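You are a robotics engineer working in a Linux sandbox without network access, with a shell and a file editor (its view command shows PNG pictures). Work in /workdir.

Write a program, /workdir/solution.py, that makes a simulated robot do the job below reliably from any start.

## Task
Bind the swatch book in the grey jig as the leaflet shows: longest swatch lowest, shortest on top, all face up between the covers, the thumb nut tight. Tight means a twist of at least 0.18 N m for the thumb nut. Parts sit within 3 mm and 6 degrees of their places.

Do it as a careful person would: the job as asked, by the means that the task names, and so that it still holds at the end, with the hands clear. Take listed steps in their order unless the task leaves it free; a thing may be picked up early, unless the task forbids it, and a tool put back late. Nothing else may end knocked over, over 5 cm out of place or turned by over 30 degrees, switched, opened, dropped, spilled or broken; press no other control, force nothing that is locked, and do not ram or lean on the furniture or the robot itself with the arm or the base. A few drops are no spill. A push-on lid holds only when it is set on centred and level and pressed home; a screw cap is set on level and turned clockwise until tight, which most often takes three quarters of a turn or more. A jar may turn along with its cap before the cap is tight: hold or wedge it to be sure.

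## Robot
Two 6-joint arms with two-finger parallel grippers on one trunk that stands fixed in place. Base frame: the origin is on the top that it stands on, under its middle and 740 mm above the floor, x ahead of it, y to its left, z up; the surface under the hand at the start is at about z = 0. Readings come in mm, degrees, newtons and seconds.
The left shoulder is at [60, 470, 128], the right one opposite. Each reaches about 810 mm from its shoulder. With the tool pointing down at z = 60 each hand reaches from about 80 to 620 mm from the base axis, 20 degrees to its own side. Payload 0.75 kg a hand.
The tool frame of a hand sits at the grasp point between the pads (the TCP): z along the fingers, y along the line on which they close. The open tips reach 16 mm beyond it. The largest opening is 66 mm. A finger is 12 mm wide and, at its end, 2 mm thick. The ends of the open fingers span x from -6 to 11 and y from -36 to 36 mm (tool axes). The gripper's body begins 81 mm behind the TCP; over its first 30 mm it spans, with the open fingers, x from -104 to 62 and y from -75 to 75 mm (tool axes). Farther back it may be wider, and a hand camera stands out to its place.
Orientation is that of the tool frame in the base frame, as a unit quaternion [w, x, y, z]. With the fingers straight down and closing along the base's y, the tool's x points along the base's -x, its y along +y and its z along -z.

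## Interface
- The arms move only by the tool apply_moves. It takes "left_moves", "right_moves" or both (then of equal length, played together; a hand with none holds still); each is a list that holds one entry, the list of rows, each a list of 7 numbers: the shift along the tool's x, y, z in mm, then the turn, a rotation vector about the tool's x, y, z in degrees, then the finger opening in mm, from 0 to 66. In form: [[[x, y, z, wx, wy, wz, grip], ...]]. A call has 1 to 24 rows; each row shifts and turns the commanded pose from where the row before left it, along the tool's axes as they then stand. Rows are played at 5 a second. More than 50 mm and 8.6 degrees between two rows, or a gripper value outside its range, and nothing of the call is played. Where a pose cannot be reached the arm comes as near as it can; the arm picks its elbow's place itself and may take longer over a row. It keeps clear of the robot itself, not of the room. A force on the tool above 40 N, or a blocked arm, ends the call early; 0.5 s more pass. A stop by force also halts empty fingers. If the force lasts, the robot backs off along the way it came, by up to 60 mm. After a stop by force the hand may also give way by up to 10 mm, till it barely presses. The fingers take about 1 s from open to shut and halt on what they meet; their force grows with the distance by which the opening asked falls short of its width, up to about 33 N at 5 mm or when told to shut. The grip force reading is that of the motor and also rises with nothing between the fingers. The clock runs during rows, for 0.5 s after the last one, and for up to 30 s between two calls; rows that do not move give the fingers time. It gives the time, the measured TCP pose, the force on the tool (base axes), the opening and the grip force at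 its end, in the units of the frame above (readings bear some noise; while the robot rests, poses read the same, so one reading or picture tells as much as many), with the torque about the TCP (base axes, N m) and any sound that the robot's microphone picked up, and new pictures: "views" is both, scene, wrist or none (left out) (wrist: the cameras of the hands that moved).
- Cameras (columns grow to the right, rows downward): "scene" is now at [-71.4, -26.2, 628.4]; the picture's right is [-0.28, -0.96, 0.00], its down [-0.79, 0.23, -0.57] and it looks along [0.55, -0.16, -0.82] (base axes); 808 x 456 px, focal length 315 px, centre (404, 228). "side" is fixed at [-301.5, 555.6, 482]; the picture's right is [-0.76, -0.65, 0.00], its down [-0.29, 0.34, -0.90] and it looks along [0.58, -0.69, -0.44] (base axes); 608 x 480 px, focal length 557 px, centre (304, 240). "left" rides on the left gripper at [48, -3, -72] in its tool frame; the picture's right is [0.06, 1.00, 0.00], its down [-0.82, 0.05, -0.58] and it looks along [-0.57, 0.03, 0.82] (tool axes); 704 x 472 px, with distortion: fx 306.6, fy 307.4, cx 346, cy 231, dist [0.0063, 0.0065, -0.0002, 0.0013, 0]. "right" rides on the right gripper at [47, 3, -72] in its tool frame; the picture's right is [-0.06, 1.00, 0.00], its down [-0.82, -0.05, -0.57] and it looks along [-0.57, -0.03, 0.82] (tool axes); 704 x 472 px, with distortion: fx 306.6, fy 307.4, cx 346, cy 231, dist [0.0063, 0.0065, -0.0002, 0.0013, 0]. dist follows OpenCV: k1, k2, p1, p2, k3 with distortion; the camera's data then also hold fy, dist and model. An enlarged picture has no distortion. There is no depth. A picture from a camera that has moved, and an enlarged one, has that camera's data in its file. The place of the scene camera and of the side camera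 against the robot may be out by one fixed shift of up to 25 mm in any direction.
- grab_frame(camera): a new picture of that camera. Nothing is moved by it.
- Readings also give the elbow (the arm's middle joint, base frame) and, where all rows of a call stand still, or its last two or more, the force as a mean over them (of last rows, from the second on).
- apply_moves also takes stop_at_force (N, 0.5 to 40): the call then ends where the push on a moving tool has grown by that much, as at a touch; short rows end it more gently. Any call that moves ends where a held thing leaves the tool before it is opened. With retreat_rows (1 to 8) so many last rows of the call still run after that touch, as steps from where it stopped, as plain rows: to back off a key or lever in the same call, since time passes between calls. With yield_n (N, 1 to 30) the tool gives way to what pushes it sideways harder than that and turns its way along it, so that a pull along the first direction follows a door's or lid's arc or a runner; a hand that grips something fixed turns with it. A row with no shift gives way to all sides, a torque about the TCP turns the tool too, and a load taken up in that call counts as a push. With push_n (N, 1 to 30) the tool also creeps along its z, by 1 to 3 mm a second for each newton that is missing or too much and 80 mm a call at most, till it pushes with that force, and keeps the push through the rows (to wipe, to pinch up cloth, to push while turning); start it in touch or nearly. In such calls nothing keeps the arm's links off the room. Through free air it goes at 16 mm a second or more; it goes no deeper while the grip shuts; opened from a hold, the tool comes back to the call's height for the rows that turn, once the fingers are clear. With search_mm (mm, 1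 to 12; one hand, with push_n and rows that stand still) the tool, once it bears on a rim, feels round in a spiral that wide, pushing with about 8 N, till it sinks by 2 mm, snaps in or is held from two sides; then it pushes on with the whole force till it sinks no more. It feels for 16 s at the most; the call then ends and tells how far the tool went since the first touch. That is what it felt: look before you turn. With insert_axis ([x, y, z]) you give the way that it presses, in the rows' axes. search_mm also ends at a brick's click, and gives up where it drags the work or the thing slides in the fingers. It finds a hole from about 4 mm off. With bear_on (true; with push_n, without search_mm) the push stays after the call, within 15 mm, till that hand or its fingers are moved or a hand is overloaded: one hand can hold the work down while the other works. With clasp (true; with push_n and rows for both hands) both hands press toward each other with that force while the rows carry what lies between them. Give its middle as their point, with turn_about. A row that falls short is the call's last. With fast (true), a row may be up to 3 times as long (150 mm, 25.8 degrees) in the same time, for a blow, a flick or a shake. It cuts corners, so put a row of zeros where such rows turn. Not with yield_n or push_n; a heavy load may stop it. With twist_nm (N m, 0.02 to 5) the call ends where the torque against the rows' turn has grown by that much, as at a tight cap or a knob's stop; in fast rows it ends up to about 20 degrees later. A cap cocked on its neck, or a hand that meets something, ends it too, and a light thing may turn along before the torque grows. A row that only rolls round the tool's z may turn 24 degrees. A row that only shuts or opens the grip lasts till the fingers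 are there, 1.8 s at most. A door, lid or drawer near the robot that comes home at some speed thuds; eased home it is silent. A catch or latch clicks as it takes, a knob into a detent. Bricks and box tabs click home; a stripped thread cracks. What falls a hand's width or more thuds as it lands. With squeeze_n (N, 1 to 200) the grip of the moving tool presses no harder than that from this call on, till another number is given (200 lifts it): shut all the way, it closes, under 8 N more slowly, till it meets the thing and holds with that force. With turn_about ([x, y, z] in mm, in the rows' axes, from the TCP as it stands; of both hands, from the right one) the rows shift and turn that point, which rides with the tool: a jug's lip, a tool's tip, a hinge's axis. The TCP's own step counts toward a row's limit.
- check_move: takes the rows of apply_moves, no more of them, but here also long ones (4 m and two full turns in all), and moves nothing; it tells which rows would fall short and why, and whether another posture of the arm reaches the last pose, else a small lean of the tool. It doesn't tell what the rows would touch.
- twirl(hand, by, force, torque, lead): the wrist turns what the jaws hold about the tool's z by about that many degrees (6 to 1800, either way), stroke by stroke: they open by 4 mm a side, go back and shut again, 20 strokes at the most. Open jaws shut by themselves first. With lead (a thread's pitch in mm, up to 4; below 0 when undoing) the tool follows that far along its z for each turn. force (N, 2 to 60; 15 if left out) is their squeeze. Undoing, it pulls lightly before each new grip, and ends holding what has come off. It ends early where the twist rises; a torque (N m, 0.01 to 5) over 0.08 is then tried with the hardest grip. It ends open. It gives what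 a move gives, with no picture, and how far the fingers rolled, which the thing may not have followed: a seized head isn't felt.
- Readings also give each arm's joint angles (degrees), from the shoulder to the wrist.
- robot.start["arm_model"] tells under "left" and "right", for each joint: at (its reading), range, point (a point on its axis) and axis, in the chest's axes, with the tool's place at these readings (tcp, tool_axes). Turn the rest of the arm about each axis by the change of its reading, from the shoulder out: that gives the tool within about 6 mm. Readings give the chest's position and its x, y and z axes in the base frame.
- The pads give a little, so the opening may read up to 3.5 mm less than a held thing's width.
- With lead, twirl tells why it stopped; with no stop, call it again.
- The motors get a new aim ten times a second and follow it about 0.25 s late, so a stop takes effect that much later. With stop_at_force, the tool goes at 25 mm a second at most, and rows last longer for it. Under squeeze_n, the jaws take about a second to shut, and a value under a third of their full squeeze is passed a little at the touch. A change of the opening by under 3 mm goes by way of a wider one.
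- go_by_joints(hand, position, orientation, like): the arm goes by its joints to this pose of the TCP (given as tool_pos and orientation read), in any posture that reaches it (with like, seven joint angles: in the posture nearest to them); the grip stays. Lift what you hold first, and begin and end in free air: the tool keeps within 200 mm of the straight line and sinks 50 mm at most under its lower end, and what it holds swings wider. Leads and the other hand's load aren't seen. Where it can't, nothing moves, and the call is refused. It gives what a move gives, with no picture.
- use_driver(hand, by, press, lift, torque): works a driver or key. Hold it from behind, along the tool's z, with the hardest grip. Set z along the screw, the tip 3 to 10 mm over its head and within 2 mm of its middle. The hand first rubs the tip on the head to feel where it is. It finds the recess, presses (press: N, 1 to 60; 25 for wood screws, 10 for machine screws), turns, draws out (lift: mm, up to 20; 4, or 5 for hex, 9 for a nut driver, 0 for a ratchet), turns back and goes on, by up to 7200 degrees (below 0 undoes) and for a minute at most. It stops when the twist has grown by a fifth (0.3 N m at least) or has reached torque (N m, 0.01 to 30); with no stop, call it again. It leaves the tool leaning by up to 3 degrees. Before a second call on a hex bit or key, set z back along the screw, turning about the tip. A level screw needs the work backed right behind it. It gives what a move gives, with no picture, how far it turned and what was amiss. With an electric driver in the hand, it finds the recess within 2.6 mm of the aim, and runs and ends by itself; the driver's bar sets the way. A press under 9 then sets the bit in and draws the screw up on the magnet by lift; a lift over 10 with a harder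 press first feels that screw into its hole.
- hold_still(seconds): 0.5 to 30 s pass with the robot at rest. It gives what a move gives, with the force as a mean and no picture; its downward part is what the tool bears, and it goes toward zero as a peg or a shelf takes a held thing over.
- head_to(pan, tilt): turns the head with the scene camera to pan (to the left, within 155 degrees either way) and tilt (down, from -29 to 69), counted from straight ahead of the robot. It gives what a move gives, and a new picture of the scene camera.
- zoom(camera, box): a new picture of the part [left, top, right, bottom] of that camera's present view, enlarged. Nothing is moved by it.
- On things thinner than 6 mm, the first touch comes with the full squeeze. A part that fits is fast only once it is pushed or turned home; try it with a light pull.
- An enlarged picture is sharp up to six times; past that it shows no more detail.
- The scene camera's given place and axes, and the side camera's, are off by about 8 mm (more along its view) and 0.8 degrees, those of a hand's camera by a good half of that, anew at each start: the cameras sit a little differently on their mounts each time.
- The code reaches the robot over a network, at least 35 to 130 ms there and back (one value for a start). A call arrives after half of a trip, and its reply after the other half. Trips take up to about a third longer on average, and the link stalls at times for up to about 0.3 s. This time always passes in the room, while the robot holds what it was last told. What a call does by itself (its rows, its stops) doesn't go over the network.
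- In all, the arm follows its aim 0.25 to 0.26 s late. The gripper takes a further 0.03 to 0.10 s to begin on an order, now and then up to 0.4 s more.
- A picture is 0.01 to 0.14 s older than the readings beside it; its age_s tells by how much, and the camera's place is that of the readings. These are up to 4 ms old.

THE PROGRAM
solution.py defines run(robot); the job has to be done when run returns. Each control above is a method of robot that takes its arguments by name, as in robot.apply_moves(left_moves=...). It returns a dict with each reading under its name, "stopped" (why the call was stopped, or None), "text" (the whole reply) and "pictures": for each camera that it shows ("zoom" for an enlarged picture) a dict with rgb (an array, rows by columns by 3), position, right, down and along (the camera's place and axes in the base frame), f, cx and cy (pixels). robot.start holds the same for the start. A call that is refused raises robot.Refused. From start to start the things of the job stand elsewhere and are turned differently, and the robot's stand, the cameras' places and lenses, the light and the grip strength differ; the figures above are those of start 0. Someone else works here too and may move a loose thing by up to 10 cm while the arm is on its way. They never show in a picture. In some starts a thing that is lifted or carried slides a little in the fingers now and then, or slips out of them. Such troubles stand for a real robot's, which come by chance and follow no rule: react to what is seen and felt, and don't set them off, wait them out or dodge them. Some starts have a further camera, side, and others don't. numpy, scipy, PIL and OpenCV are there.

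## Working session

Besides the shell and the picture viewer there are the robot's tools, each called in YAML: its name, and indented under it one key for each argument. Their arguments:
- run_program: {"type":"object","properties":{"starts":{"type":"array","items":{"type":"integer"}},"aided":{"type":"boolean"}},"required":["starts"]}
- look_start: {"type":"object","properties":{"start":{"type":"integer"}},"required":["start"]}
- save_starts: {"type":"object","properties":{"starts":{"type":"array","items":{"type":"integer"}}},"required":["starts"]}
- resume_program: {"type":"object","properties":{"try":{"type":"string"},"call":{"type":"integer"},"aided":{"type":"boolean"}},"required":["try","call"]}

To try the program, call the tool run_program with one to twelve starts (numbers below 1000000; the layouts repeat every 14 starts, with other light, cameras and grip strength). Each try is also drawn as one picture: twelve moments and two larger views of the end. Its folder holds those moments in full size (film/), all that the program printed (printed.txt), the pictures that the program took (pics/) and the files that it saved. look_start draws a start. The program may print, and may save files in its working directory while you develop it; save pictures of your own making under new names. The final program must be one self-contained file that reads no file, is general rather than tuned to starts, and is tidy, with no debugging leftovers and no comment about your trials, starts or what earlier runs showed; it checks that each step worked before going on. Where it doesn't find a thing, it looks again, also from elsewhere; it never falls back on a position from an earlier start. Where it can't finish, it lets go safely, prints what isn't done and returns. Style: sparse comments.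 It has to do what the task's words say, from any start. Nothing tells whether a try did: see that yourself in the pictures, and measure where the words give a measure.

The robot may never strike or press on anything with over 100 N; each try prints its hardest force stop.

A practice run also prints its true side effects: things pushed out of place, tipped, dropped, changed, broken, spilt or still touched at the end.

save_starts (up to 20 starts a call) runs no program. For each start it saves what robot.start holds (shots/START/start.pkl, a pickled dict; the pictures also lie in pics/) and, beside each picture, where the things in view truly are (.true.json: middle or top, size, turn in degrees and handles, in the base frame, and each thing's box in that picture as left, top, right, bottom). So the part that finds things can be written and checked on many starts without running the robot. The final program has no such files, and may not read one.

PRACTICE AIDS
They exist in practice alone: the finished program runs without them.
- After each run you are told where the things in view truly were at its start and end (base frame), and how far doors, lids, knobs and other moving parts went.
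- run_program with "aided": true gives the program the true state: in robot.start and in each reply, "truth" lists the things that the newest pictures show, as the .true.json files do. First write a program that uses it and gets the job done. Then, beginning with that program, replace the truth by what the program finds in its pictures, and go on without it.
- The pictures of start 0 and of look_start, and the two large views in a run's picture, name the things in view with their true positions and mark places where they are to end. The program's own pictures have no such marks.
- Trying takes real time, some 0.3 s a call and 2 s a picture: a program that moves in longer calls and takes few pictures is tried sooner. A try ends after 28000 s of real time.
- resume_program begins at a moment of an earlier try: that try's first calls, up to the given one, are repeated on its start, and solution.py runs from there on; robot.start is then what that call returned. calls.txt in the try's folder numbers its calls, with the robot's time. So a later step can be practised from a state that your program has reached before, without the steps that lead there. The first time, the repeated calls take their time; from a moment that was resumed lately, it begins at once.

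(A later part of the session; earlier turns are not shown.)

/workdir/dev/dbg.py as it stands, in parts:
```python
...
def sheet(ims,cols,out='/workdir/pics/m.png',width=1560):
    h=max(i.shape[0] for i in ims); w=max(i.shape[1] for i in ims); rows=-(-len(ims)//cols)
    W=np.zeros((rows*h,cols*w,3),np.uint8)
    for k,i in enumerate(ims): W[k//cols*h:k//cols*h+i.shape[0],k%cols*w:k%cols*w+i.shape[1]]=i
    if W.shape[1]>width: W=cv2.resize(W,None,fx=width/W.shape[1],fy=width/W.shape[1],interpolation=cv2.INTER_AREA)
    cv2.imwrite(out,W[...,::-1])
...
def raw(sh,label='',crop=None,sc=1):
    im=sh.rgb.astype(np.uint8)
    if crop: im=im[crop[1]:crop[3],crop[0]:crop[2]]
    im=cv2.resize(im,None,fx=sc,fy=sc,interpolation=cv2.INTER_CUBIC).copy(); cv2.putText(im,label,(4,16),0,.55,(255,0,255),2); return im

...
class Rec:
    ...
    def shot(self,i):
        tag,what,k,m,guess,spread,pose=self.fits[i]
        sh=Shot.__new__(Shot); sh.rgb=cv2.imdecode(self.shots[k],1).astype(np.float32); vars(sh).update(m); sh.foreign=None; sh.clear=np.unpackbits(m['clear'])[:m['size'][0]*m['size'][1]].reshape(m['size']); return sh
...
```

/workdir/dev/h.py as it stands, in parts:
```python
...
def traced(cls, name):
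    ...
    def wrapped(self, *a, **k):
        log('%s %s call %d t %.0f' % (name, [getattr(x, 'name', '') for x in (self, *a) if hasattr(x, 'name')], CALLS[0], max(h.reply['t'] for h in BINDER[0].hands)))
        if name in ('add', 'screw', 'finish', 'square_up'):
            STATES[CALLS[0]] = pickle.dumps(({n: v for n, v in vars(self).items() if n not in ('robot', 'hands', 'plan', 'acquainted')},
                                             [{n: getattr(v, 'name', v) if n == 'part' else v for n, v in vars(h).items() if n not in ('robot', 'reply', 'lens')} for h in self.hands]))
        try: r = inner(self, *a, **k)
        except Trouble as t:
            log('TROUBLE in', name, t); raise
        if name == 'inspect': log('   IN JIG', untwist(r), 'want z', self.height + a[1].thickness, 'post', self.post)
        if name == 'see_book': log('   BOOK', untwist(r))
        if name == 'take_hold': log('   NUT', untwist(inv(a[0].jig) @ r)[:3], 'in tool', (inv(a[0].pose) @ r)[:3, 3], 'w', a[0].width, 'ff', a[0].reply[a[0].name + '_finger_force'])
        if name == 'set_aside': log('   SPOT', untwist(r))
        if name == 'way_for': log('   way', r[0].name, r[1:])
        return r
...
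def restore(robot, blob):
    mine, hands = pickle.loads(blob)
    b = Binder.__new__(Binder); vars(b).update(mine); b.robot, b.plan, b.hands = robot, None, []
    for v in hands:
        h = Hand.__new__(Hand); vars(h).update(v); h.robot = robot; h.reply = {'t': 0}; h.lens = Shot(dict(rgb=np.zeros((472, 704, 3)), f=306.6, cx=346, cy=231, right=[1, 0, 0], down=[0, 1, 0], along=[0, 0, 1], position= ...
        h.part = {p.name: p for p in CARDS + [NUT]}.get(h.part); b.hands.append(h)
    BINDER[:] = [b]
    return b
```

run_program:
  starts: [0,1,2,3,5,6,7,8]
  aided: true

```text
start 0: the program ran to its end; ended at 162 s after 89 calls; force stops 0; side effects: none; picture: runs/027_start0/film.png
truly, at the start (base frame, mm): back cover middle [427.0, 163.0, 43.0], turned 20.0 degrees; grey swatch middle [246.0, -333.0, 18.0], turned -70.0 degrees; blue swatch middle [192.0, 181.0, 18.0], turned -65.0 degrees; green swatch middle [270.0, 30.0, 18.0], turned -65.0 degrees; yellow swatch middle [320.0, -488.0, 18.0], turned -70.0 degrees; orange swatch middle [172.0, 266.0, 18.0], turned -65.0 degrees; pink swatch middle [246.0, -243.0, 18.0], turned -70.0 degrees; purple swatch middle [308.0, -401.0, 18.0], turned -70.0 degrees; white swatch middle [261.0, 120.0, 18.0], turned -65.0 degrees; front cover middle [468.0, -219.0, 19.0], turned -153.0 degrees; thumb nut middle [431.0, -394.0, 8.0], turned -93.0 degrees; card rest middle [427.0, 163.0, 8.0], turned 20.0 degrees; card rest middle [210.0, 143.0, 8.0], turned -65.0 degrees; leaflet middle [631.0, -7.0, 133.0], turned -90.0 degrees; card rest middle [260.0, -373.0, 8.0], turned -70.0 degrees; card rest middle [468.0, -219.0, 8.0], turned -153.0 degrees
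truly, at the end (base frame, mm): back cover middle [297.0, -99.0, 47.0], turned -90.0 degrees; grey swatch middle [246.0, -333.0, 18.0], turned -70.0 degrees; blue swatch middle [192.0, 181.0, 18.0], turned -65.0 degrees; green swatch middle [270.0, 30.0, 18.0], turned -65.0 degrees; yellow swatch middle [320.0, -488.0, 18.0], turned -70.0 degrees; orange swatch middle [172.0, 266.0, 18.0], turned -65.0 degrees; pink swatch middle [246.0, -243.0, 18.0], turned -70.0 degrees; purple swatch middle [308.0, -401.0, 18.0], turned -70.0 degrees; white swatch middle [261.0, 120.0, 18.0], turned -65.0 degrees; front cover middle [468.0, -219.0, 19.0], turned -153.0 degrees; thumb nut middle [431.0, -394.0, 8.0], turned -93.0 degrees; card rest middle [468.0, -219.0, 8.0], turned -153.0 degrees; rolled sock middle [322.0, 435.0, 22.0], turned -23.0 degrees; rolled sock middle [250.0, 435.0, 22.0], turned -90.0 degrees; card rest middle [210.0, 143.0, 8.0], turned -65.0 degrees; rolled sock middle [394.0, 435.0, 22.0], turned 44.0 degrees
^^^^^^^^^^^^^^^^^^^^^^^^^^^^^^^^^^^^^^^^^^^^^^^^^^^^^^^^^^^^^^^^^^^^^^^^^^^^^^^^^^^^^^^^^^^^^^^^^^^
_pickle.PicklingError: Can't pickle <class '<run_path>.Hand'>: import of module '<run_path>' failed

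start 1: the program ran to its end; ended at 117 s after 64 calls; force stops 0; side effects: none; picture: runs/027_start1/film.png
truly, at the start (base frame, mm): back cover middle [456.0, 215.0, 43.0], turned -25.0 degrees; grey swatch middle [255.0, -198.0, 18.0], turned -108.0 degrees; blue swatch middle [237.0, 327.0, 18.0], turned -101.0 degrees; green swatch middle [211.0, 158.0, 18.0], turned -101.0 degrees; yellow swatch middle [219.0, -365.0, 18.0], turned -108.0 degrees; orange swatch middle [270.0, 407.0, 18.0], turned -101.0 degrees; pink swatch middle [310.0, -126.0, 18.0], turned -108.0 degrees; purple swatch middle [262.0, -290.0, 18.0], turned -108.0 degrees; white swatch middle [257.0, 236.0, 18.0], turned -101.0 degrees; front cover middle [435.0, -200.0, 19.0], turned 167.0 degrees; thumb nut middle [501.0, -196.0, 8.0], turned -80.0 degrees; card rest middle [229.0, 285.0, 8.0], turned -101.0 degrees; card rest middle [456.0, 215.0, 8.0], turned -25.0 degrees; card rest middle [241.0, -238.0, 8.0], turned -108.0 degrees; card rest middle [435.0, -200.0, 8.0], turned 167.0 degrees; leaflet middle [644.0, -35.0, 133.0], turned -90.0 degrees
truly, at the end (base frame, mm): back cover middle [297.0, -1.0, 47.0], turned -90.0 degrees; grey swatch middle [255.0, -198.0, 18.0], turned -108.0 degrees; blue swatch middle [237.0, 327.0, 18.0], turned -101.0 degrees; green swatch middle [211.0, 158.0, 18.0], turned -101.0 degrees; yellow swatch middle [219.0, -365.0, 18.0], turned -108.0 degrees; orange swatch middle [270.0, 407.0, 18.0], turned -101.0 degrees; pink swatch middle [310.0, -126.0, 18.0], turned -108.0 degrees; purple swatch middle [262.0, -290.0, 18.0], turned -108.0 degrees; white swatch middle [257.0, 236.0, 18.0], turned -101.0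 degrees; front cover middle [435.0, -200.0, 19.0], turned 167.0 degrees; thumb nut middle [501.0, -196.0, 8.0], turned -80.0 degrees; card rest middle [241.0, -238.0, 8.0], turned -108.0 degrees; card rest middle [435.0, -200.0, 8.0], turned 167.0 degrees; card rest middle [455.0, 215.0, 8.0], turned -25.0 degrees; card rest middle [229.0, 285.0, 8.0], turned -101.0 degrees; leaflet middle [644.0, -35.0, 133.0], turned -90.0 degrees
^^^^^^^^^^^^^^^^^^^^^^^^^^^^^^^^^^^^^^^^^^^^^^^^^^^^^^^^^^^^^^^^^^^^^^^^^^^^^^^^^^^^^^^^^^^^^^^^^^^
_pickle.PicklingError: Can't pickle <class '<run_path>.Hand'>: import of module '<run_path>' failed

start 2: the program ran to its end; ended at 113 s after 61 calls; force stops 0; side effects: none; picture: runs/027_start2/film.png
truly, at the start (base frame, mm): back cover middle [488.0, 282.0, 38.0], turned 1.0 degrees; grey swatch middle [227.0, -164.0, 18.0], turned -78.0 degrees; blue swatch middle [277.0, 330.0, 18.0], turned -110.0 degrees; green swatch middle [224.0, 169.0, 18.0], turned -110.0 degrees; yellow swatch middle [279.0, -327.0, 18.0], turned -78.0 degrees; orange swatch middle [323.0, 404.0, 18.0], turned -110.0 degrees; pink swatch middle [240.0, -75.0, 18.0], turned -78.0 degrees; purple swatch middle [280.0, -240.0, 18.0], turned -78.0 degrees; white swatch middle [282.0, 238.0, 18.0], turned -110.0 degrees; front cover middle [428.0, -61.0, 19.0], turned -171.0 degrees; thumb nut middle [426.0, -209.0, 8.0], turned -13.0 degrees; card rest middle [262.0, 291.0, 8.0], turned -110.0 degrees; card rest middle [454.0, 269.0, 8.0], turned -1.0 degrees; card rest middle [428.0, -61.0, 8.0], turned -171.0 degrees; card rest middle [236.0, -206.0, 8.0], turned -78.0 degrees; leaflet middle [620.0, 162.0, 133.0], turned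 -91.0 degrees
truly, at the end (base frame, mm): back cover middle [296.0, 52.0, 49.0], turned -91.0 degrees; grey swatch middle [227.0, -164.0, 18.0], turned -78.0 degrees; blue swatch middle [277.0, 330.0, 18.0], turned -110.0 degrees; green swatch middle [224.0, 169.0, 18.0], turned -110.0 degrees; yellow swatch middle [279.0, -327.0, 18.0], turned -78.0 degrees; orange swatch middle [323.0, 404.0, 18.0], turned -110.0 degrees; pink swatch middle [240.0, -75.0, 18.0], turned -78.0 degrees; purple swatch middle [280.0, -240.0, 18.0], turned -78.0 degrees; white swatch middle [282.0, 238.0, 18.0], turned -110.0 degrees; front cover middle [428.0, -61.0, 19.0], turned -171.0 degrees; thumb nut middle [426.0, -209.0, 8.0], turned -13.0 degrees; card rest middle [428.0, -61.0, 8.0], turned -171.0 degrees; card rest middle [262.0, 291.0, 8.0], turned -110.0 degrees; card rest middle [236.0, -206.0, 8.0], turned -78.0 degrees; card rest middle [453.0, 269.0, 8.0], turned -1.0 degrees; leaflet middle [641.0, 162.0, 133.0], turned -94.0 degrees
^^^^^^^^^^^^^^^^^^^^^^^^^^^^^^^^^^^^^^^^^^^^^^^^^^^^^^^^^^^^^^^^^^^^^^^^^^^^^^^^^^^^^^^^^^^^^^^^^^^
_pickle.PicklingError: Can't pickle <class '<run_path>.Hand'>: import of module '<run_path>' failed

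start 3: the program ran to its end; ended at 116 s after 61 calls; force stops 0; side effects: none; picture: runs/027_start3/film.png
truly, at the start (base frame, mm): back cover middle [453.0, 165.0, 43.0], turned 0.0 degrees; grey swatch middle [289.0, -230.0, 18.0], turned -96.0 degrees; blue swatch middle [255.0, 295.0, 18.0], turned -75.0 degrees; green swatch middle [305.0, 132.0, 18.0], turned -75.0 degrees; yellow swatch middle [288.0, -401.0, 18.0], turned -96.0 degrees; orange swatch middle [251.0, 382.0, 18.0], turned -75.0 degrees; pink swatch middle [328.0, -149.0, 18.0], turned -96.0 degrees; purple swatch middle [316.0, -318.0, 18.0], turned -96.0 degrees; white swatch middle [312.0, 222.0, 18.0], turned -75.0 degrees; front cover middle [444.0, -172.0, 19.0], turned -163.0 degrees; thumb nut middle [484.0, -252.0, 8.0], turned 87.0 degrees; card rest middle [285.0, -272.0, 8.0], turned -96.0 degrees; card rest middle [453.0, 165.0, 8.0], turned 0.0 degrees; card rest middle [444.0, -172.0, 8.0], turned -163.0 degrees; card rest middle [266.0, 254.0, 8.0], turned -75.0 degrees; leaflet middle [629.0, 49.0, 133.0], turned -84.0 degrees
truly, at the end (base frame, mm): back cover middle [297.0, -1.0, 47.0], turned -90.0 degrees; grey swatch middle [289.0, -230.0, 18.0], turned -96.0 degrees; blue swatch middle [255.0, 295.0, 18.0], turned -75.0 degrees; green swatch middle [305.0, 132.0, 18.0], turned -75.0 degrees; yellow swatch middle [288.0, -401.0, 18.0], turned -96.0 degrees; orange swatch middle [251.0, 382.0, 18.0], turned -75.0 degrees; pink swatch middle [328.0, -149.0, 18.0], turned -96.0 degrees; purple swatch middle [316.0, -318.0, 18.0], turned -96.0 degrees; white swatch middle [312.0, 222.0, 18.0], turned -75.0 degrees; front cover middle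 [444.0, -172.0, 19.0], turned -163.0 degrees; thumb nut middle [484.0, -252.0, 8.0], turned 87.0 degrees; card rest middle [444.0, -172.0, 8.0], turned -163.0 degrees; card rest middle [453.0, 165.0, 8.0], turned 0.0 degrees; card rest middle [285.0, -272.0, 8.0], turned -96.0 degrees; card rest middle [266.0, 254.0, 8.0], turned -75.0 degrees; leaflet middle [629.0, 49.0, 133.0], turned -84.0 degrees
^^^^^^^^^^^^^^^^^^^^^^^^^^^^^^^^^^^^^^^^^^^^^^^^^^^^^^^^^^^^^^^^^^^^^^^^^^^^^^^^^^^^^^^^^^^^^^^^^^^
_pickle.PicklingError: Can't pickle <class '<run_path>.Hand'>: import of module '<run_path>' failed

start 5: the program ran to its end; ended at 160 s after 84 calls; force stops 0; side effects: none; picture: runs/027_start5/film.png
truly, at the start (base frame, mm): back cover middle [450.0, 98.0, 43.0], turned 3.0 degrees; grey swatch middle [231.0, -291.0, 18.0], turned -81.0 degrees; blue swatch middle [283.0, 261.0, 18.0], turned -102.0 degrees; green swatch middle [254.0, 93.0, 18.0], turned -102.0 degrees; yellow swatch middle [276.0, -456.0, 18.0], turned -81.0 degrees; orange swatch middle [317.0, 340.0, 18.0], turned -102.0 degrees; pink swatch middle [247.0, -203.0, 18.0], turned -81.0 degrees; purple swatch middle [280.0, -369.0, 18.0], turned -81.0 degrees; white swatch middle [301.0, 170.0, 18.0], turned -102.0 degrees; front cover middle [433.0, -193.0, 19.0], turned 144.0 degrees; thumb nut middle [424.0, -359.0, 8.0], turned -99.0 degrees; card rest middle [450.0, 98.0, 8.0], turned 3.0 degrees; card rest middle [274.0, 219.0, 8.0], turned -102.0 degrees; card rest middle [433.0, -193.0, 8.0], turned 144.0 degrees; card rest middle [238.0, -333.0, 8.0], turned -81.0 degrees; leaflet middle [609.0, -66.0, 133.0], turned -89.0 degrees
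truly, at the end (base frame, mm): back cover middle [297.0, -48.0, 47.0], turned -91.0 degrees; grey swatch middle [231.0, -291.0, 18.0], turned -81.0 degrees; blue swatch middle [283.0, 261.0, 18.0], turned -102.0 degrees; green swatch middle [254.0, 93.0, 18.0], turned -102.0 degrees; yellow swatch middle [276.0, -456.0, 18.0], turned -81.0 degrees; orange swatch middle [317.0, 340.0, 18.0], turned -102.0 degrees; pink swatch middle [247.0, -203.0, 18.0], turned -81.0 degrees; purple swatch middle [280.0, -369.0, 18.0], turned -81.0 degrees; white swatch middle [301.0, 170.0, 18.0], turned -102.0 degrees; front cover middle [433.0, -193.0, 19.0], turned 144.0 degrees; thumb nut middle [424.0, -359.0, 8.0], turned -99.0 degrees; card rest middle [433.0, -193.0, 8.0], turned 144.0 degrees; card rest middle [449.0, 98.0, 8.0], turned 3.0 degrees; card rest middle [274.0, 219.0, 8.0], turned -102.0 degrees; rolled sock middle [322.0, 485.0, 22.0], turned -23.0 degrees; rolled sock middle [250.0, 485.0, 22.0], turned -90.0 degrees
^^^^^^^^^^^^^^^^^^^^^^^^^^^^^^^^^^^^^^^^^^^^^^^^^^^^^^^^^^^^^^^^^^^^^^^^^^^^^^^^^^^^^^^^^^^^^^^^^^^
_pickle.PicklingError: Can't pickle <class '<run_path>.Hand'>: import of module '<run_path>' failed

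start 6: the program ran to its end; ended at 120 s after 66 calls; force stops 0; side effects: none; picture: runs/027_start6/film.png
truly, at the start (base frame, mm): back cover middle [384.0, 255.0, 43.0], turned -3.0 degrees; grey swatch middle [241.0, -181.0, 18.0], turned -70.0 degrees; blue swatch middle [253.0, 342.0, 18.0], turned -90.0 degrees; green swatch middle [258.0, 172.0, 18.0], turned -90.0 degrees; yellow swatch middle [317.0, -334.0, 18.0], turned -70.0 degrees; orange swatch middle [271.0, 427.0, 18.0], turned -90.0 degrees; pink swatch middle [239.0, -91.0, 18.0], turned -70.0 degrees; purple swatch middle [304.0, -248.0, 18.0], turned -70.0 degrees; white swatch middle [288.0, 257.0, 18.0], turned -90.0 degrees; front cover middle [461.0, -59.0, 19.0], turned -172.0 degrees; thumb nut middle [467.0, -248.0, 8.0], turned -80.0 degrees; card rest middle [461.0, -59.0, 8.0], turned -172.0 degrees; card rest middle [384.0, 255.0, 8.0], turned -3.0 degrees; card rest middle [253.0, 299.0, 8.0], turned -90.0 degrees; card rest middle [255.0, -220.0, 8.0], turned -70.0 degrees; leaflet middle [636.0, 107.0, 133.0], turned -96.0 degrees
truly, at the end (base frame, mm): back cover middle [298.0, 47.0, 47.0], turned -88.0 degrees; grey swatch middle [241.0, -181.0, 18.0], turned -70.0 degrees; blue swatch middle [253.0, 342.0, 18.0], turned -90.0 degrees; green swatch middle [258.0, 172.0, 18.0], turned -90.0 degrees; yellow swatch middle [317.0, -334.0, 18.0], turned -70.0 degrees; orange swatch middle [271.0, 427.0, 18.0], turned -90.0 degrees; pink swatch middle [239.0, -91.0, 18.0], turned -70.0 degrees; purple swatch middle [304.0, -248.0, 18.0], turned -70.0 degrees; white swatch middle [288.0, 257.0, 18.0], turned -90.0 degrees; front cover middle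 [461.0, -59.0, 19.0], turned -172.0 degrees; thumb nut middle [467.0, -248.0, 8.0], turned -80.0 degrees; card rest middle [461.0, -59.0, 8.0], turned -172.0 degrees; card rest middle [384.0, 256.0, 8.0], turned -3.0 degrees; card rest middle [253.0, 299.0, 8.0], turned -90.0 degrees; card rest middle [255.0, -220.0, 8.0], turned -70.0 degrees; leaflet middle [636.0, 107.0, 133.0], turned -96.0 degrees
^^^^^^^^^^^^^^^^^^^^^^^^^^^^^^^^^^^^^^^^^^^^^^^^^^^^^^^^^^^^^^^^^^^^^^^^^^^^^^^^^^^^^^^^^^^^^^^^^^^
_pickle.PicklingError: Can't pickle <class '<run_path>.Hand'>: import of module '<run_path>' failed

start 7: the program ran to its end; ended at 126 s after 67 calls; force stops 0; side effects: none; picture: runs/027_start7/film.png
truly, at the start (base frame, mm): back cover middle [357.0, 229.0, 43.0], turned -2.0 degrees; grey swatch middle [244.0, -258.0, 18.0], turned -87.0 degrees; blue swatch middle [211.0, 238.0, 18.0], turned -87.0 degrees; green swatch middle [227.0, 68.0, 18.0], turned -87.0 degrees; yellow swatch middle [272.0, -426.0, 18.0], turned -87.0 degrees; orange swatch middle [224.0, 324.0, 18.0], turned -87.0 degrees; pink swatch middle [268.0, -171.0, 18.0], turned -87.0 degrees; purple swatch middle [284.0, -340.0, 18.0], turned -87.0 degrees; white swatch middle [252.0, 155.0, 18.0], turned -87.0 degrees; front cover middle [397.0, -188.0, 19.0], turned 168.0 degrees; thumb nut middle [392.0, -350.0, 8.0], turned -85.0 degrees; card rest middle [397.0, -188.0, 8.0], turned 168.0 degrees; card rest middle [246.0, -300.0, 8.0], turned -87.0 degrees; leaflet middle [567.0, 27.0, 133.0], turned -95.0 degrees; card rest middle [357.0, 229.0, 8.0], turned -2.0 degrees; card rest middle [213.0, 195.0, 8.0], turned -87.0 degrees
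truly, at the end (base frame, mm): back cover middle [246.0, -51.0, 49.0], turned -90.0 degrees; grey swatch middle [244.0, -258.0, 18.0], turned -87.0 degrees; blue swatch middle [211.0, 238.0, 18.0], turned -87.0 degrees; green swatch middle [227.0, 68.0, 18.0], turned -87.0 degrees; yellow swatch middle [272.0, -426.0, 18.0], turned -87.0 degrees; orange swatch middle [224.0, 324.0, 18.0], turned -87.0 degrees; pink swatch middle [268.0, -171.0, 18.0], turned -87.0 degrees; purple swatch middle [284.0, -340.0, 18.0], turned -87.0 degrees; white swatch middle [252.0, 155.0, 18.0], turned -87.0 degrees; front cover middle [397.0, -188.0, 19.0], turned 168.0 degrees; thumb nut middle [392.0, -350.0, 8.0], turned -85.0 degrees; card rest middle [397.0, -188.0, 8.0], turned 168.0 degrees; card rest middle [246.0, -300.0, 8.0], turned -87.0 degrees; card rest middle [213.0, 195.0, 8.0], turned -87.0 degrees; card rest middle [357.0, 229.0, 8.0], turned -2.0 degrees; leaflet middle [567.0, 27.0, 133.0], turned -95.0 degrees
^^^^^^^^^^^^^^^^^^^^^^^^^^^^^^^^^^^^^^^^^^^^^^^^^^^^^^^^^^^^^^^^^^^^^^^^^^^^^^^^^^^^^^^^^^^^^^^^^^^
_pickle.PicklingError: Can't pickle <class '<run_path>.Hand'>: import of module '<run_path>' failed

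start 8: the program ran to its end; ended at 153 s after 84 calls; force stops 0; side effects: none; picture: runs/027_start8/film.png
truly, at the start (base frame, mm): back cover middle [425.0, 150.0, 43.0], turned 11.0 degrees; grey swatch middle [271.0, -327.0, 18.0], turned -83.0 degrees; blue swatch middle [269.0, 221.0, 18.0], turned -97.0 degrees; green swatch middle [255.0, 51.0, 18.0], turned -97.0 degrees; yellow swatch middle [309.0, -494.0, 18.0], turned -83.0 degrees; orange swatch middle [297.0, 303.0, 18.0], turned -97.0 degrees; pink swatch middle [291.0, -239.0, 18.0], turned -83.0 degrees; purple swatch middle [317.0, -407.0, 18.0], turned -83.0 degrees; white swatch middle [295.0, 132.0, 18.0], turned -97.0 degrees; front cover middle [429.0, -233.0, 19.0], turned -175.0 degrees; thumb nut middle [421.0, -360.0, 8.0], turned 74.0 degrees; card rest middle [425.0, 150.0, 8.0], turned 11.0 degrees; card rest middle [264.0, 178.0, 8.0], turned -97.0 degrees; card rest middle [276.0, -369.0, 8.0], turned -83.0 degrees; card rest middle [429.0, -233.0, 8.0], turned -175.0 degrees; leaflet middle [620.0, -132.0, 133.0], turned -94.0 degrees
truly, at the end (base frame, mm): back cover middle [297.0, -101.0, 49.0], turned -90.0 degrees; grey swatch middle [271.0, -327.0, 18.0], turned -83.0 degrees; blue swatch middle [269.0, 221.0, 18.0], turned -97.0 degrees; green swatch middle [255.0, 51.0, 18.0], turned -97.0 degrees; yellow swatch middle [309.0, -494.0, 18.0], turned -83.0 degrees; orange swatch middle [297.0, 303.0, 18.0], turned -97.0 degrees; pink swatch middle [291.0, -239.0, 18.0], turned -83.0 degrees; purple swatch middle [317.0, -407.0, 18.0], turned -83.0 degrees; white swatch middle [295.0, 132.0, 18.0], turned -97.0 degrees; front cover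 middle [429.0, -233.0, 19.0], turned -175.0 degrees; thumb nut middle [421.0, -360.0, 8.0], turned 74.0 degrees; card rest middle [429.0, -233.0, 8.0], turned -175.0 degrees; rolled sock middle [322.0, 435.0, 22.0], turned -23.0 degrees; rolled sock middle [250.0, 435.0, 22.0], turned -90.0 degrees; rolled sock middle [394.0, 435.0, 22.0], turned 44.0 degrees; card rest middle [276.0, -369.0, 8.0], turned -83.0 degrees
^^^^^^^^^^^^^^^^^^^^^^^^^^^^^^^^^^^^^^^^^^^^^^^^^^^^^^^^^^^^^^^^^^^^^^^^^^^^^^^^^^^^^^^^^^^^^^^^^^^
_pickle.PicklingError: Can't pickle <class '<run_path>.Hand'>: import of module '<run_path>' failed
```

```bash
cd /workdir; sed -i "s/if n not in ('robot', 'hands', 'plan', 'acquainted')/if n not in ('robot', 'hands', 'plan', 'fitter')/; s/b.robot, b.plan, b.hands = robot, None, \[\]/b.robot, b.plan, b.hands, b.fitter = robot, None, [], None/" dev/h.py; for s in 2 7 8; do echo == $s; sed -n '/^add/,/^Traceback/p' runs/027_start$s/log.txt | cut -c1-260; done
```

```text
== 2
add ['back cover'] call 18 t 49
way_for ['back cover'] call 18 t 49
   way left (True,)
  #18 add/fetch back cover [463.8 359.8  16.9  23.   23.5  94.6] d [-26.   24.  -13.1   2.    2.9   6.2] sup [0.86, 1.0, 0.0]
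seize ['left', 'back cover'] call 22 t 66
  #19 fetch/seize back cover [473.  363.   26.2  21.3  23.3  93.4] d [ 2.3 -3.8 12.7 -1.1  0.6 -1.5] sup [0.99, 0.89, 0.0]
    sink fetch/seize True 3.3,0.7,3.8 0.9,0.5,2.3 -0.1,1.0,3.0 1.1,-0.3,1.8 1.0,-0.1,1.5 -0.5,0.1,-0.3 rot [-0.9  1.7 -0.3] F [-5.5, 1.3, 1.0] elbow 54
  #20 fetch/seize back cover [473.5 362.7  26.7  21.3  23.3  93.4] d [-0.3 -0.2  0.7  0.1  0.  -0. ] sup [1.0, 0.89, 0.0]
    sink fetch/seize False 2.7,1.8,8.3 2.6,-0.1,6.5 1.5,-0.1,4.7 1.6,-0.2,4.6 1.6,-0.2,4.7 1.7,-0.2,4.7 rot [-1.3  2.1  0.1] F [1.4, 0.0, 4.6] elbow 54
  #21 line_up/see_held back cover [368.4  69.6 114.9   0.2  -0.2   6. ] d [-1.2  0.8  1.   0.2 -0.   0.1] sup [0.99, 0.89, 0.0]
    sink add/put_in True -10.2,0.2,37.1 -3.1,-0.8,30.3 -1.4,-0.5,22.2 -1.8,-0.2,12.8 -0.0,0.2,7.0 0.1,-0.3,3.2 -0.1,-0.1,-0.2 rot [ 0.5 -3.1  0.1] F [-0.6, 0.5, 2.0] elbow 72
lower ['left'] call 48 t 100
    sink settle/lower False -0.1,-0.1,48.8 0.0,-0.1,40.3 0.1,-1.6,34.3 -1.4,-1.7,24.8 -1.8,-1.8,17.2 -1.3,-1.6,9.7 -0.8,-1.6,5.9 -0.7,-1.5,4.3 -0.7,-1.3,4.4 rot [ 0.8 -4.4 -0.3] F [-1.0, 2.1, 3.5] elbow 76
  #22 lower/see_held back cover [377.3  67.4  28.9   0.5   0.3   5.1] d [-0.5 -0.5 -4.5  0.2  4.7 -0.6] sup [0.9, 0.89, 0.0]
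inspect ['left', 'back cover'] call 58 t 110
  #23 see_jig/fit_jig jig_shape [378.8  71.4   2.7   0.1  -0.    6. ] d [-0.3  1.9 -0.1  0.1 -0.  -0. ] sup [1.0, 1.0]
  #24 settle/inspect back cover [377.7  71.8  28.   -0.1   0.7   4.7] d [-1.   0.7  0.3 -0.1  0.7 -1.2] sup [1.0, 0.89, 0.0]
  #25 inspect/see_post tip_shape [376.8  70.1  77.7  -0.   -0.    6. ] d [-2.1 -0.9 -0.  -0.  -0.  -0. ] sup [0.5]
   IN JIG [-1.   0.7 25.3 -0.1  0.7 -1.2] want z 25.0 post [0. 0.]
add ['176 mm swatch'] call 61 t 113
Traceback (most recent call last):
== 7
add ['back cover'] call 20 t 54
way_for ['back cover'] call 20 t 54
   way left (True,)
  #18 add/fetch back cover [364.9 308.2  21.2   1.8   1.1  86.2] d [ 0.8  5.7  2.  -4.   0.3 -1.7] sup [1.0, 0.94, 0.81]
seize ['left', 'back cover'] call 24 t 72
  #19 fetch/seize back cover [366.7 305.8  22.8  -0.1  -0.1  86. ] d [-1.5  1.5  2.9 -0.1 -0.  -0.2] sup [0.99, 0.94, 0.0]
    sink fetch/seize True -0.1,-0.5,6.9 -0.2,0.0,2.8 -0.4,0.1,-0.2 rot [ 0.4  0.2 -0.1] F [-0.5, -2.1, 1.2] elbow 99
  #20 fetch/seize back cover [366.7 305.9  22.9  -0.1  -0.1  86. ] d [ 0.2 -0.   0.1 -0.1 -0.  -0.1] sup [1.0, 0.94, 0.0]
    sink fetch/seize True 0.4,-2.1,9.3 -0.6,0.5,5.1 -0.1,0.6,1.1 -0.0,0.3,0.7 rot [ 0.5  0.2 -0.1] F [-0.9, 1.7, 1.7] elbow 99
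  #21 line_up/see_held back cover [320.6 -52.6 113.6  -0.4   0.4  -1. ] d [ 2.7 -0.1  0.4  0.1  0.4 -0.1] sup [0.99, 0.94, 0.0]
  #22 line_up/see_held back cover [318.4 -51.2 108.9   0.1  -0.3  -1.1] d [-0.3  0.   0.  -0.2 -0.  -0. ] sup [0.96, 0.89, 0.0]
    sink add/put_in False -9.2,-0.9,33.7 -3.2,0.3,31.6 -1.0,-0.5,25.4 -1.4,-1.0,19.0 -1.4,-1.1,18.5 rot [-0.7 -2.7 -0.3] F [1.8, -7.7, 0.3] elbow 57
lower ['left'] call 46 t 103
    sink settle/lower False -1.4,-1.1,67.5 -0.0,-1.4,61.9 0.0,1.0,50.1 -0.1,-1.3,44.2 -0.2,0.3,36.4 -0.5,0.2,27.4 -0.2,0.4,18.4 -0.2,-0.5,11.7 -0.5,1.0,11.1 rot [-0.4 -3.3  0.1] F [-1.4, 6.5, -0.8] elbow 64
  #23 lower/see_held back cover [326.7 -49.8  35.6  -0.4  -1.9  -0.8] d [ 0.2  0.  -1.4 -0.   1.4  0. ] sup [1.0, 0.89, 0.0]
    mv settle/lower miss [-1.6 -0.4 -2.3] F [-2.6, 7.4, -0.8] w 52.8 part [-2.4 -0.5 37.1  0.1  0.1 -0. ]
    sink settle/lower False -0.7,-0.4,11.1 0.2,-0.7,8.1 0.5,-0.7,5.0 0.3,-0.7,2.9 0.5,-0.7,2.1 0.6,-0.5,2.0 0.8,-0.3,2.1 rot [ 0.6 -0.   0.1] F [-1.1, 3.7, 2.0] elbow 61
  #24 lower/see_held back cover [327.  -50.8  26.5   0.6   1.1  -0.9] d [-0.2  0.  -1.1 -0.   1.1  0. ] sup [0.96, 0.89, 0.0]
inspect ['left', 'back cover'] call 64 t 122
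  #25 see_jig/fit_jig jig_shape [328.8 -50.8   0.1  -0.   -0.   -1. ] d [ 0.5 -0.5 -0.  -0.  -0.   0. ] sup [1.0, 0.96]
  #26 settle/inspect back cover [327.9 -51.2  25.6   0.1   1.3  -0.7] d [-0.9 -0.5  0.6  0.1  1.3  0.3] sup [0.96, 0.89]
  #27 inspect/see_post tip_shape [329.4 -51.   75.1   0.   -0.   -1. ] d [ 0.7 -0.3 -0.   0.  -0.  -0. ] sup [0.98]
   IN JIG [-0.9 -0.5 25.6  0.1  1.3  0.3] want z 25.0 post [ 0.7 -0.3]
add ['176 mm swatch'] call 67 t 126
Traceback (most recent call last):
== 8
add ['back cover'] call 19 t 50
way_for ['back cover'] call 19 t 50
   way left (False,)
  #17 add/fetch back cover [415.4 228.2  20.    0.9   0.2  99.5] d [ 5.3 -0.4  2.6 -3.8  0.1 -2. ] sup [1.0, 0.94, 0.67]
seize ['left', 'back cover'] call 23 t 66
  #18 fetch/seize back cover [414.7 226.9  20.1  -0.   -0.5  99. ] d [-0.2  2.2  1.4 -0.3 -0.3 -0.5] sup [0.99, 0.94, 0.0]
    sink fetch/seize True -0.1,-0.9,7.7 -0.8,-0.7,3.8 -0.8,-1.0,0.7 rot [ 0.2  0.1 -0.2] F [1.1, -1.2, 1.2] elbow 84
  #19 fetch/seize back cover [414.5 226.8  19.8  -0.2   0.1  99. ] d [ 0.1 -0.  -0.  -0.1  0.2  0. ] sup [1.0, 0.94, 0.0]
    sink fetch/seize True 0.9,-1.0,10.5 -1.1,-0.1,5.5 -0.7,0.2,0.9 rot [0.7 0.1 0.2] F [1.8, -0.9, 0.4] elbow 85
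set_aside ['left'] call 33 t 79
  #20 set_aside/see_held back cover [413.6 228.1  93.8  -0.1   0.7  98.9] d [ 0.7  0.8  0.3 -0.   0.4  0.1] sup [1.0, 0.94, 0.0]
    sink add/set_aside True 3.0,-0.3,16.1 0.7,0.8,7.3 0.8,1.5,2.0 -0.9,0.5,1.6 -0.4,-0.6,1.0 rot [ 0.  -0.4  0.3] F [0.2, -0.9, 4.9] elbow 51
   SPOT [143.5 -28.7   5.    0.    0.   80. ]
way_for ['back cover'] call 42 t 96
   way right (True,)
  #21 add/fetch back cover [142.1 -32.5   2.9  -0.9   0.7  76.9] d [ 2.  -7.7 -1.8 -0.2  1.  -3.1] sup [1.0, 1.0, 1.0]
seize ['right', 'back cover'] call 47 t 110
  #22 fetch/seize back cover [137.1 -29.9   5.    0.   -0.4  76.6] d [-0.6  5.  -0.3 -0.2 -0.3 -0.3] sup [1.0, 0.89, 0.0]
    sink fetch/seize True 2.1,0.2,6.3 0.4,-0.1,4.0 0.3,-0.7,0.7 rot [-0.2  0.6 -0.1] F [0.2, 0.4, 1.9] elbow 107
  #23 fetch/seize back cover [137.2 -30.4   4.6  -0.2   0.   76.6] d [-0.2 -0.3 -0.1 -0.1  0.1 -0. ] sup [1.0, 0.94, 0.0]
    sink fetch/seize True -1.2,-0.2,10.6 1.0,-0.4,4.9 0.3,-0.3,1.2 -1.1,-0.0,0.7 -1.1,-0.0,0.7 -0.8,-0.0,0.5 rot [-0.1  0.3  0.1] F [-1.8, -3.2, 6.2] elbow 108
  #24 line_up/see_held back cover [ 366.5 -107.7  110.5    0.8   -0.3   -4.5] d [ 0.3  0.6 -0.   0.4 -0.  -0.1] sup [0.94, 0.94, 0.0]
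    sink add/put_in True -8.4,2.5,35.6 -2.2,0.8,31.6 -0.1,-0.7,23.0 -0.1,-0.2,14.5 0.0,-0.4,7.1 -0.3,-0.9,3.1 -0.1,-0.9,0.6 0.4,0.2,-0.5 rot [ 0.8 -2.7 -0.1] F [0.9, 0.8, 1.0] elbow 90
lower ['right'] call 70 t 140
    sink settle/lower False 0.4,0.2,48.5 0.4,1.5,40.4 -0.3,0.8,32.7 -0.5,0.7,23.1 -0.8,0.8,15.3 -0.0,0.4,9.6 0.3,0.3,5.4 0.3,0.2,3.3 0.3,0.3,3.3 0.3,0.3,3.4 rot [ 0.6 -2.9 -0.1] F [-0.1, 2.0, 0.3] elbow 94
  #25 lower/see_held back cover [ 374.3 -109.5   26.     0.6    0.5   -4.7] d [-0.7  0.2 -3.3 -0.3  3.4  0.1] sup [0.94, 0.89, 0.0]
inspect ['right', 'back cover'] call 81 t 150
  #26 see_jig/fit_jig jig_shape [ 375.2 -111.6   -0.2   -0.1   -0.    -4.7] d [-0.2 -1.5 -0.  -0.1 -0.   0. ] sup [1.0, 1.0]
  #27 settle/inspect back cover [ 373.8 -112.3   25.8   -0.1    0.6   -4.4] d [-1.4 -0.9  1.1 -0.2  0.6  0.3] sup [0.96, 0.89, 0.0]
  #28 inspect/see_post tip_shape [ 375.4 -112.7   74.8    0.    -0.    -4.7] d [ 0.3 -1.1  0.   0.  -0.  -0. ] sup [0.96]
   IN JIG [-1.4 -0.9 26.1 -0.2  0.6  0.3] want z 25.0 post [ 0.3 -1.1]
add ['176 mm swatch'] call 84 t 153
Traceback (most recent call last):
```

View /workdir/runs/027_start2/film.png

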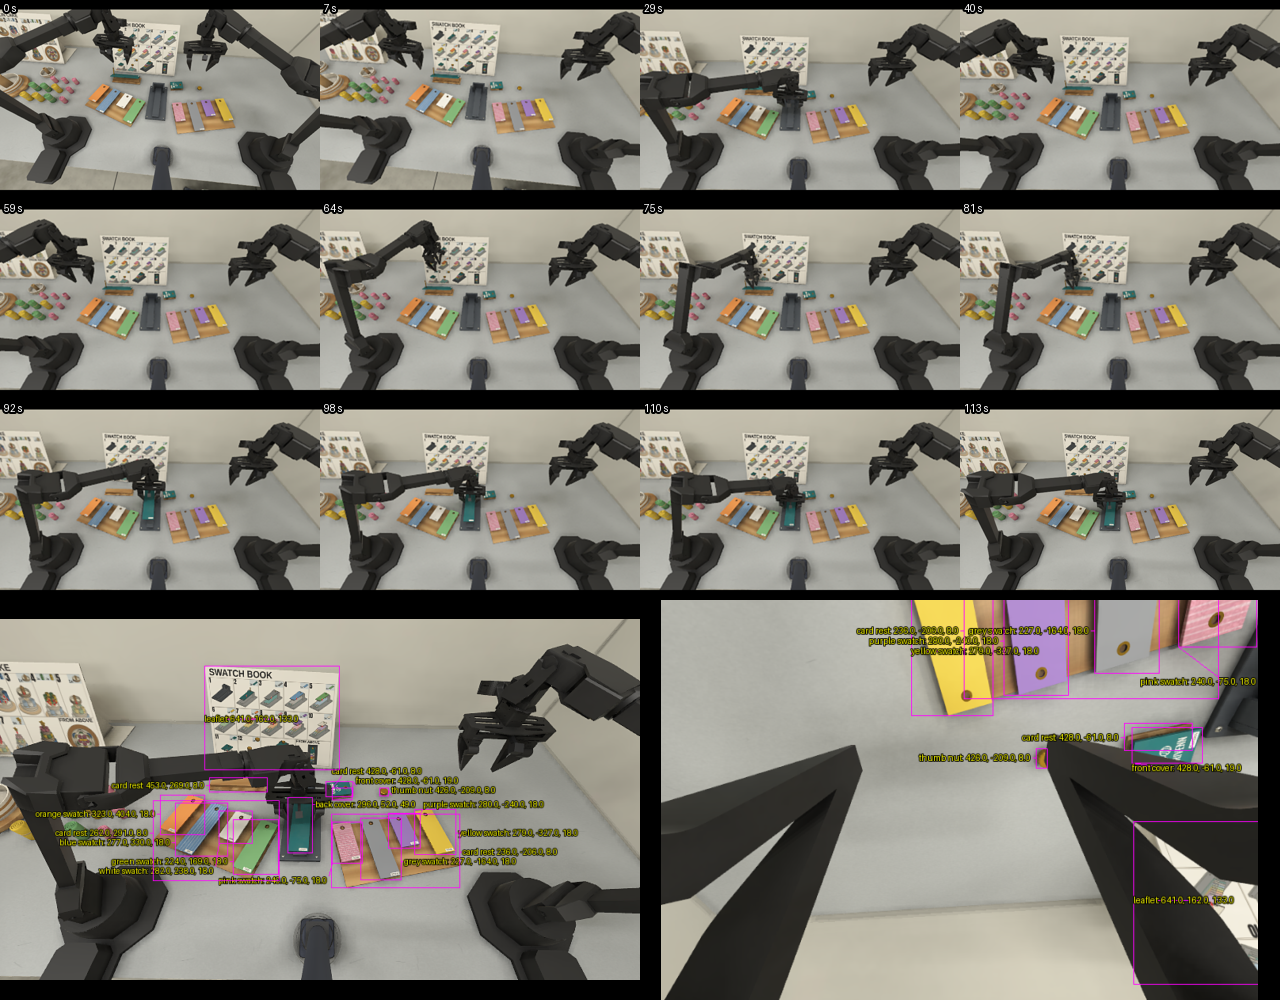

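```bash
cd /workdir; for s in 0 1 2 3 5 6 7 8; do echo == $s; grep -h -A1 -E 'sink settle/lower' runs/027_start$s/log.txt | tail -2 | cut -c1-250; grep -h -E 'IN JIG|SPOT' runs/027_start$s/log.txt; done; cd dev; python3 - <<'E'
from dbg import *
a=Rec('027_start2'); b=Rec('027_start7'); c=Rec('027_start8'); d=Rec('027_start3')
sheet([raw(a.shot(18)),raw(a.shot(20)),raw(b.shot(26),'7',(200,220,520,440),2.2),raw(c.shot(27),'8',(200,220,520,440),2.2)],2)
E
```

```text
== 0
    sink settle/lower False 0.6,-0.5,49.5 0.3,0.6,41.5 0.6,-0.2,32.5 0.1,-0.8,23.4 0.2,-0.6,13.6 -1.3,-0.2,6.6 -0.1,-0.3,4.8 0.1,-0.1,2.8 0.5,-0.1,1.8 0.6,0.0,1.9 0.7,0.0,1.9 0.8,0.1,1.9 1.0,-0.0,2.0 rot [ 1.5 -2.1 -0.1] F [-0.8, -0.6, 4.5] elbow 95
  #24 lower/see_held back cover [373.4 -92.2  27.1   1.2  -0.4   2. ] d [-0.4 -0.1 -1.8 -0.1  1.9 -0.2] sup [0.96, 0.83, 0.0]
   SPOT [128.5 -28.7   5.    0.    0.   80. ]
   IN JIG [ 0.1  0.7 25.5  0.1 -0.2 -0.3] want z 25.0 post [0. 0.]
== 1
    sink settle/lower True 1.5,0.1,10.3 1.6,0.2,6.0 1.3,0.2,1.5 1.4,0.2,0.7 rot [-0.2  0.4  0.1] F [0.3, 0.3, 2.0] elbow 63
  #24 lower/see_held back cover [373.9  -2.9  24.8  -0.3   0.4  -1.5] d [-0.2  0.   0.1 -0.1 -0.   0. ] sup [0.87, 0.72, 0.0]
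   IN JIG [ 0.1 -0.9 25.4  0.1 -0.3  0.1] want z 25.0 post [0. 0.]
== 2
    sink settle/lower False -0.1,-0.1,48.8 0.0,-0.1,40.3 0.1,-1.6,34.3 -1.4,-1.7,24.8 -1.8,-1.8,17.2 -1.3,-1.6,9.7 -0.8,-1.6,5.9 -0.7,-1.5,4.3 -0.7,-1.3,4.4 rot [ 0.8 -4.4 -0.3] F [-1.0, 2.1, 3.5] elbow 76
  #22 lower/see_held back cover [377.3  67.4  28.9   0.5   0.3   5.1] d [-0.5 -0.5 -4.5  0.2  4.7 -0.6] sup [0.9, 0.89, 0.0]
   IN JIG [-1.   0.7 25.3 -0.1  0.7 -1.2] want z 25.0 post [0. 0.]
== 3
    sink settle/lower False -0.3,0.0,48.8 0.1,-0.1,40.6 0.4,-0.4,31.5 0.3,-0.7,22.8 -0.6,1.3,13.6 0.0,0.2,8.7 0.1,0.1,5.5 0.6,-0.3,3.2 0.9,-0.4,1.9 1.0,-0.5,1.9 1.0,-0.5,2.0 rot [-0.8 -2.5  0.1] F [1.3, -3.5, 5.3] elbow 65
  #23 lower/see_held back cover [374.7   2.   23.9  -0.7  -0.4   0.7] d [-0.6 -0.1 -2.   0.1  2.  -0.1] sup [0.96, 0.83, 0.0]
   IN JIG [-0.2 -0.7 25.4  0.1 -0.3  0. ] want z 25.0 post [ 0.3 -1. ]
== 5
    sink settle/lower False -0.0,-0.4,49.1 -0.1,-0.2,41.9 -0.1,-0.4,32.6 0.3,-0.1,23.1 0.1,-0.3,14.3 0.1,-0.2,7.3 0.1,-0.0,4.6 0.1,-0.1,2.8 0.2,-0.1,2.8 0.1,-0.0,1.8 0.1,-0.0,1.9 rot [ 0.6 -1.9 -0.2] F [0.7, -0.2, 3.4] elbow 81
  #26 lower/see_held back cover [374.9 -44.4  24.1   0.7  -0.3   2.3] d [-0.8 -0.2 -1.7  0.1  1.7 -0.2] sup [0.88, 0.89, 0.0]
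   SPOT [ 143.5 -151.3    5.     0.     0.   -80. ]
   IN JIG [-0.4  0.7 25.4  0.1 -0.4 -0.6] want z 25.0 post [-0.3  0.7]
== 6
    sink settle/lower True -0.5,0.2,45.3 1.3,-0.6,38.2 2.9,1.6,33.4 1.9,2.0,21.0 1.6,2.1,10.5 1.3,1.8,6.1 1.2,1.7,2.9 0.5,1.8,-0.4 -0.1,1.9,-1.7 -0.1,1.8,-2.0 0.1,1.9,-2.2 rot [-1.1  1.9  0.4] F [-0.8, 6.7, 3.3] elbow 70
  #23 lower/see_held back cover [378.   45.1  27.   -1.2  -1.5  -3.3] d [-0.5  0.3  3.9  0.1 -3.4  0.3] sup [0.88, 0.56, 0.0]
   IN JIG [ 0.6 -0.6 25.1 -0.1 -0.2  1.6] want z 25.0 post [ 1.2 -0.7]
== 7
    sink settle/lower False -0.7,-0.4,11.1 0.2,-0.7,8.1 0.5,-0.7,5.0 0.3,-0.7,2.9 0.5,-0.7,2.1 0.6,-0.5,2.0 0.8,-0.3,2.1 rot [ 0.6 -0.   0.1] F [-1.1, 3.7, 2.0] elbow 61
  #24 lower/see_held back cover [327.  -50.8  26.5   0.6   1.1  -0.9] d [-0.2  0.  -1.1 -0.   1.1  0. ] sup [0.96, 0.89, 0.0]
   IN JIG [-0.9 -0.5 25.6  0.1  1.3  0.3] want z 25.0 post [ 0.7 -0.3]
== 8
    sink settle/lower False 0.4,0.2,48.5 0.4,1.5,40.4 -0.3,0.8,32.7 -0.5,0.7,23.1 -0.8,0.8,15.3 -0.0,0.4,9.6 0.3,0.3,5.4 0.3,0.2,3.3 0.3,0.3,3.3 0.3,0.3,3.4 rot [ 0.6 -2.9 -0.1] F [-0.1, 2.0, 0.3] elbow 94
  #25 lower/see_held back cover [ 374.3 -109.5   26.     0.6    0.5   -4.7] d [-0.7  0.2 -3.3 -0.3  3.4  0.1] sup [0.94, 0.89, 0.0]
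   SPOT [143.5 -28.7   5.    0.    0.   80. ]
   IN JIG [-1.4 -0.9 26.1 -0.2  0.6  0.3] want z 25.0 post [ 0.3 -1.1]
```

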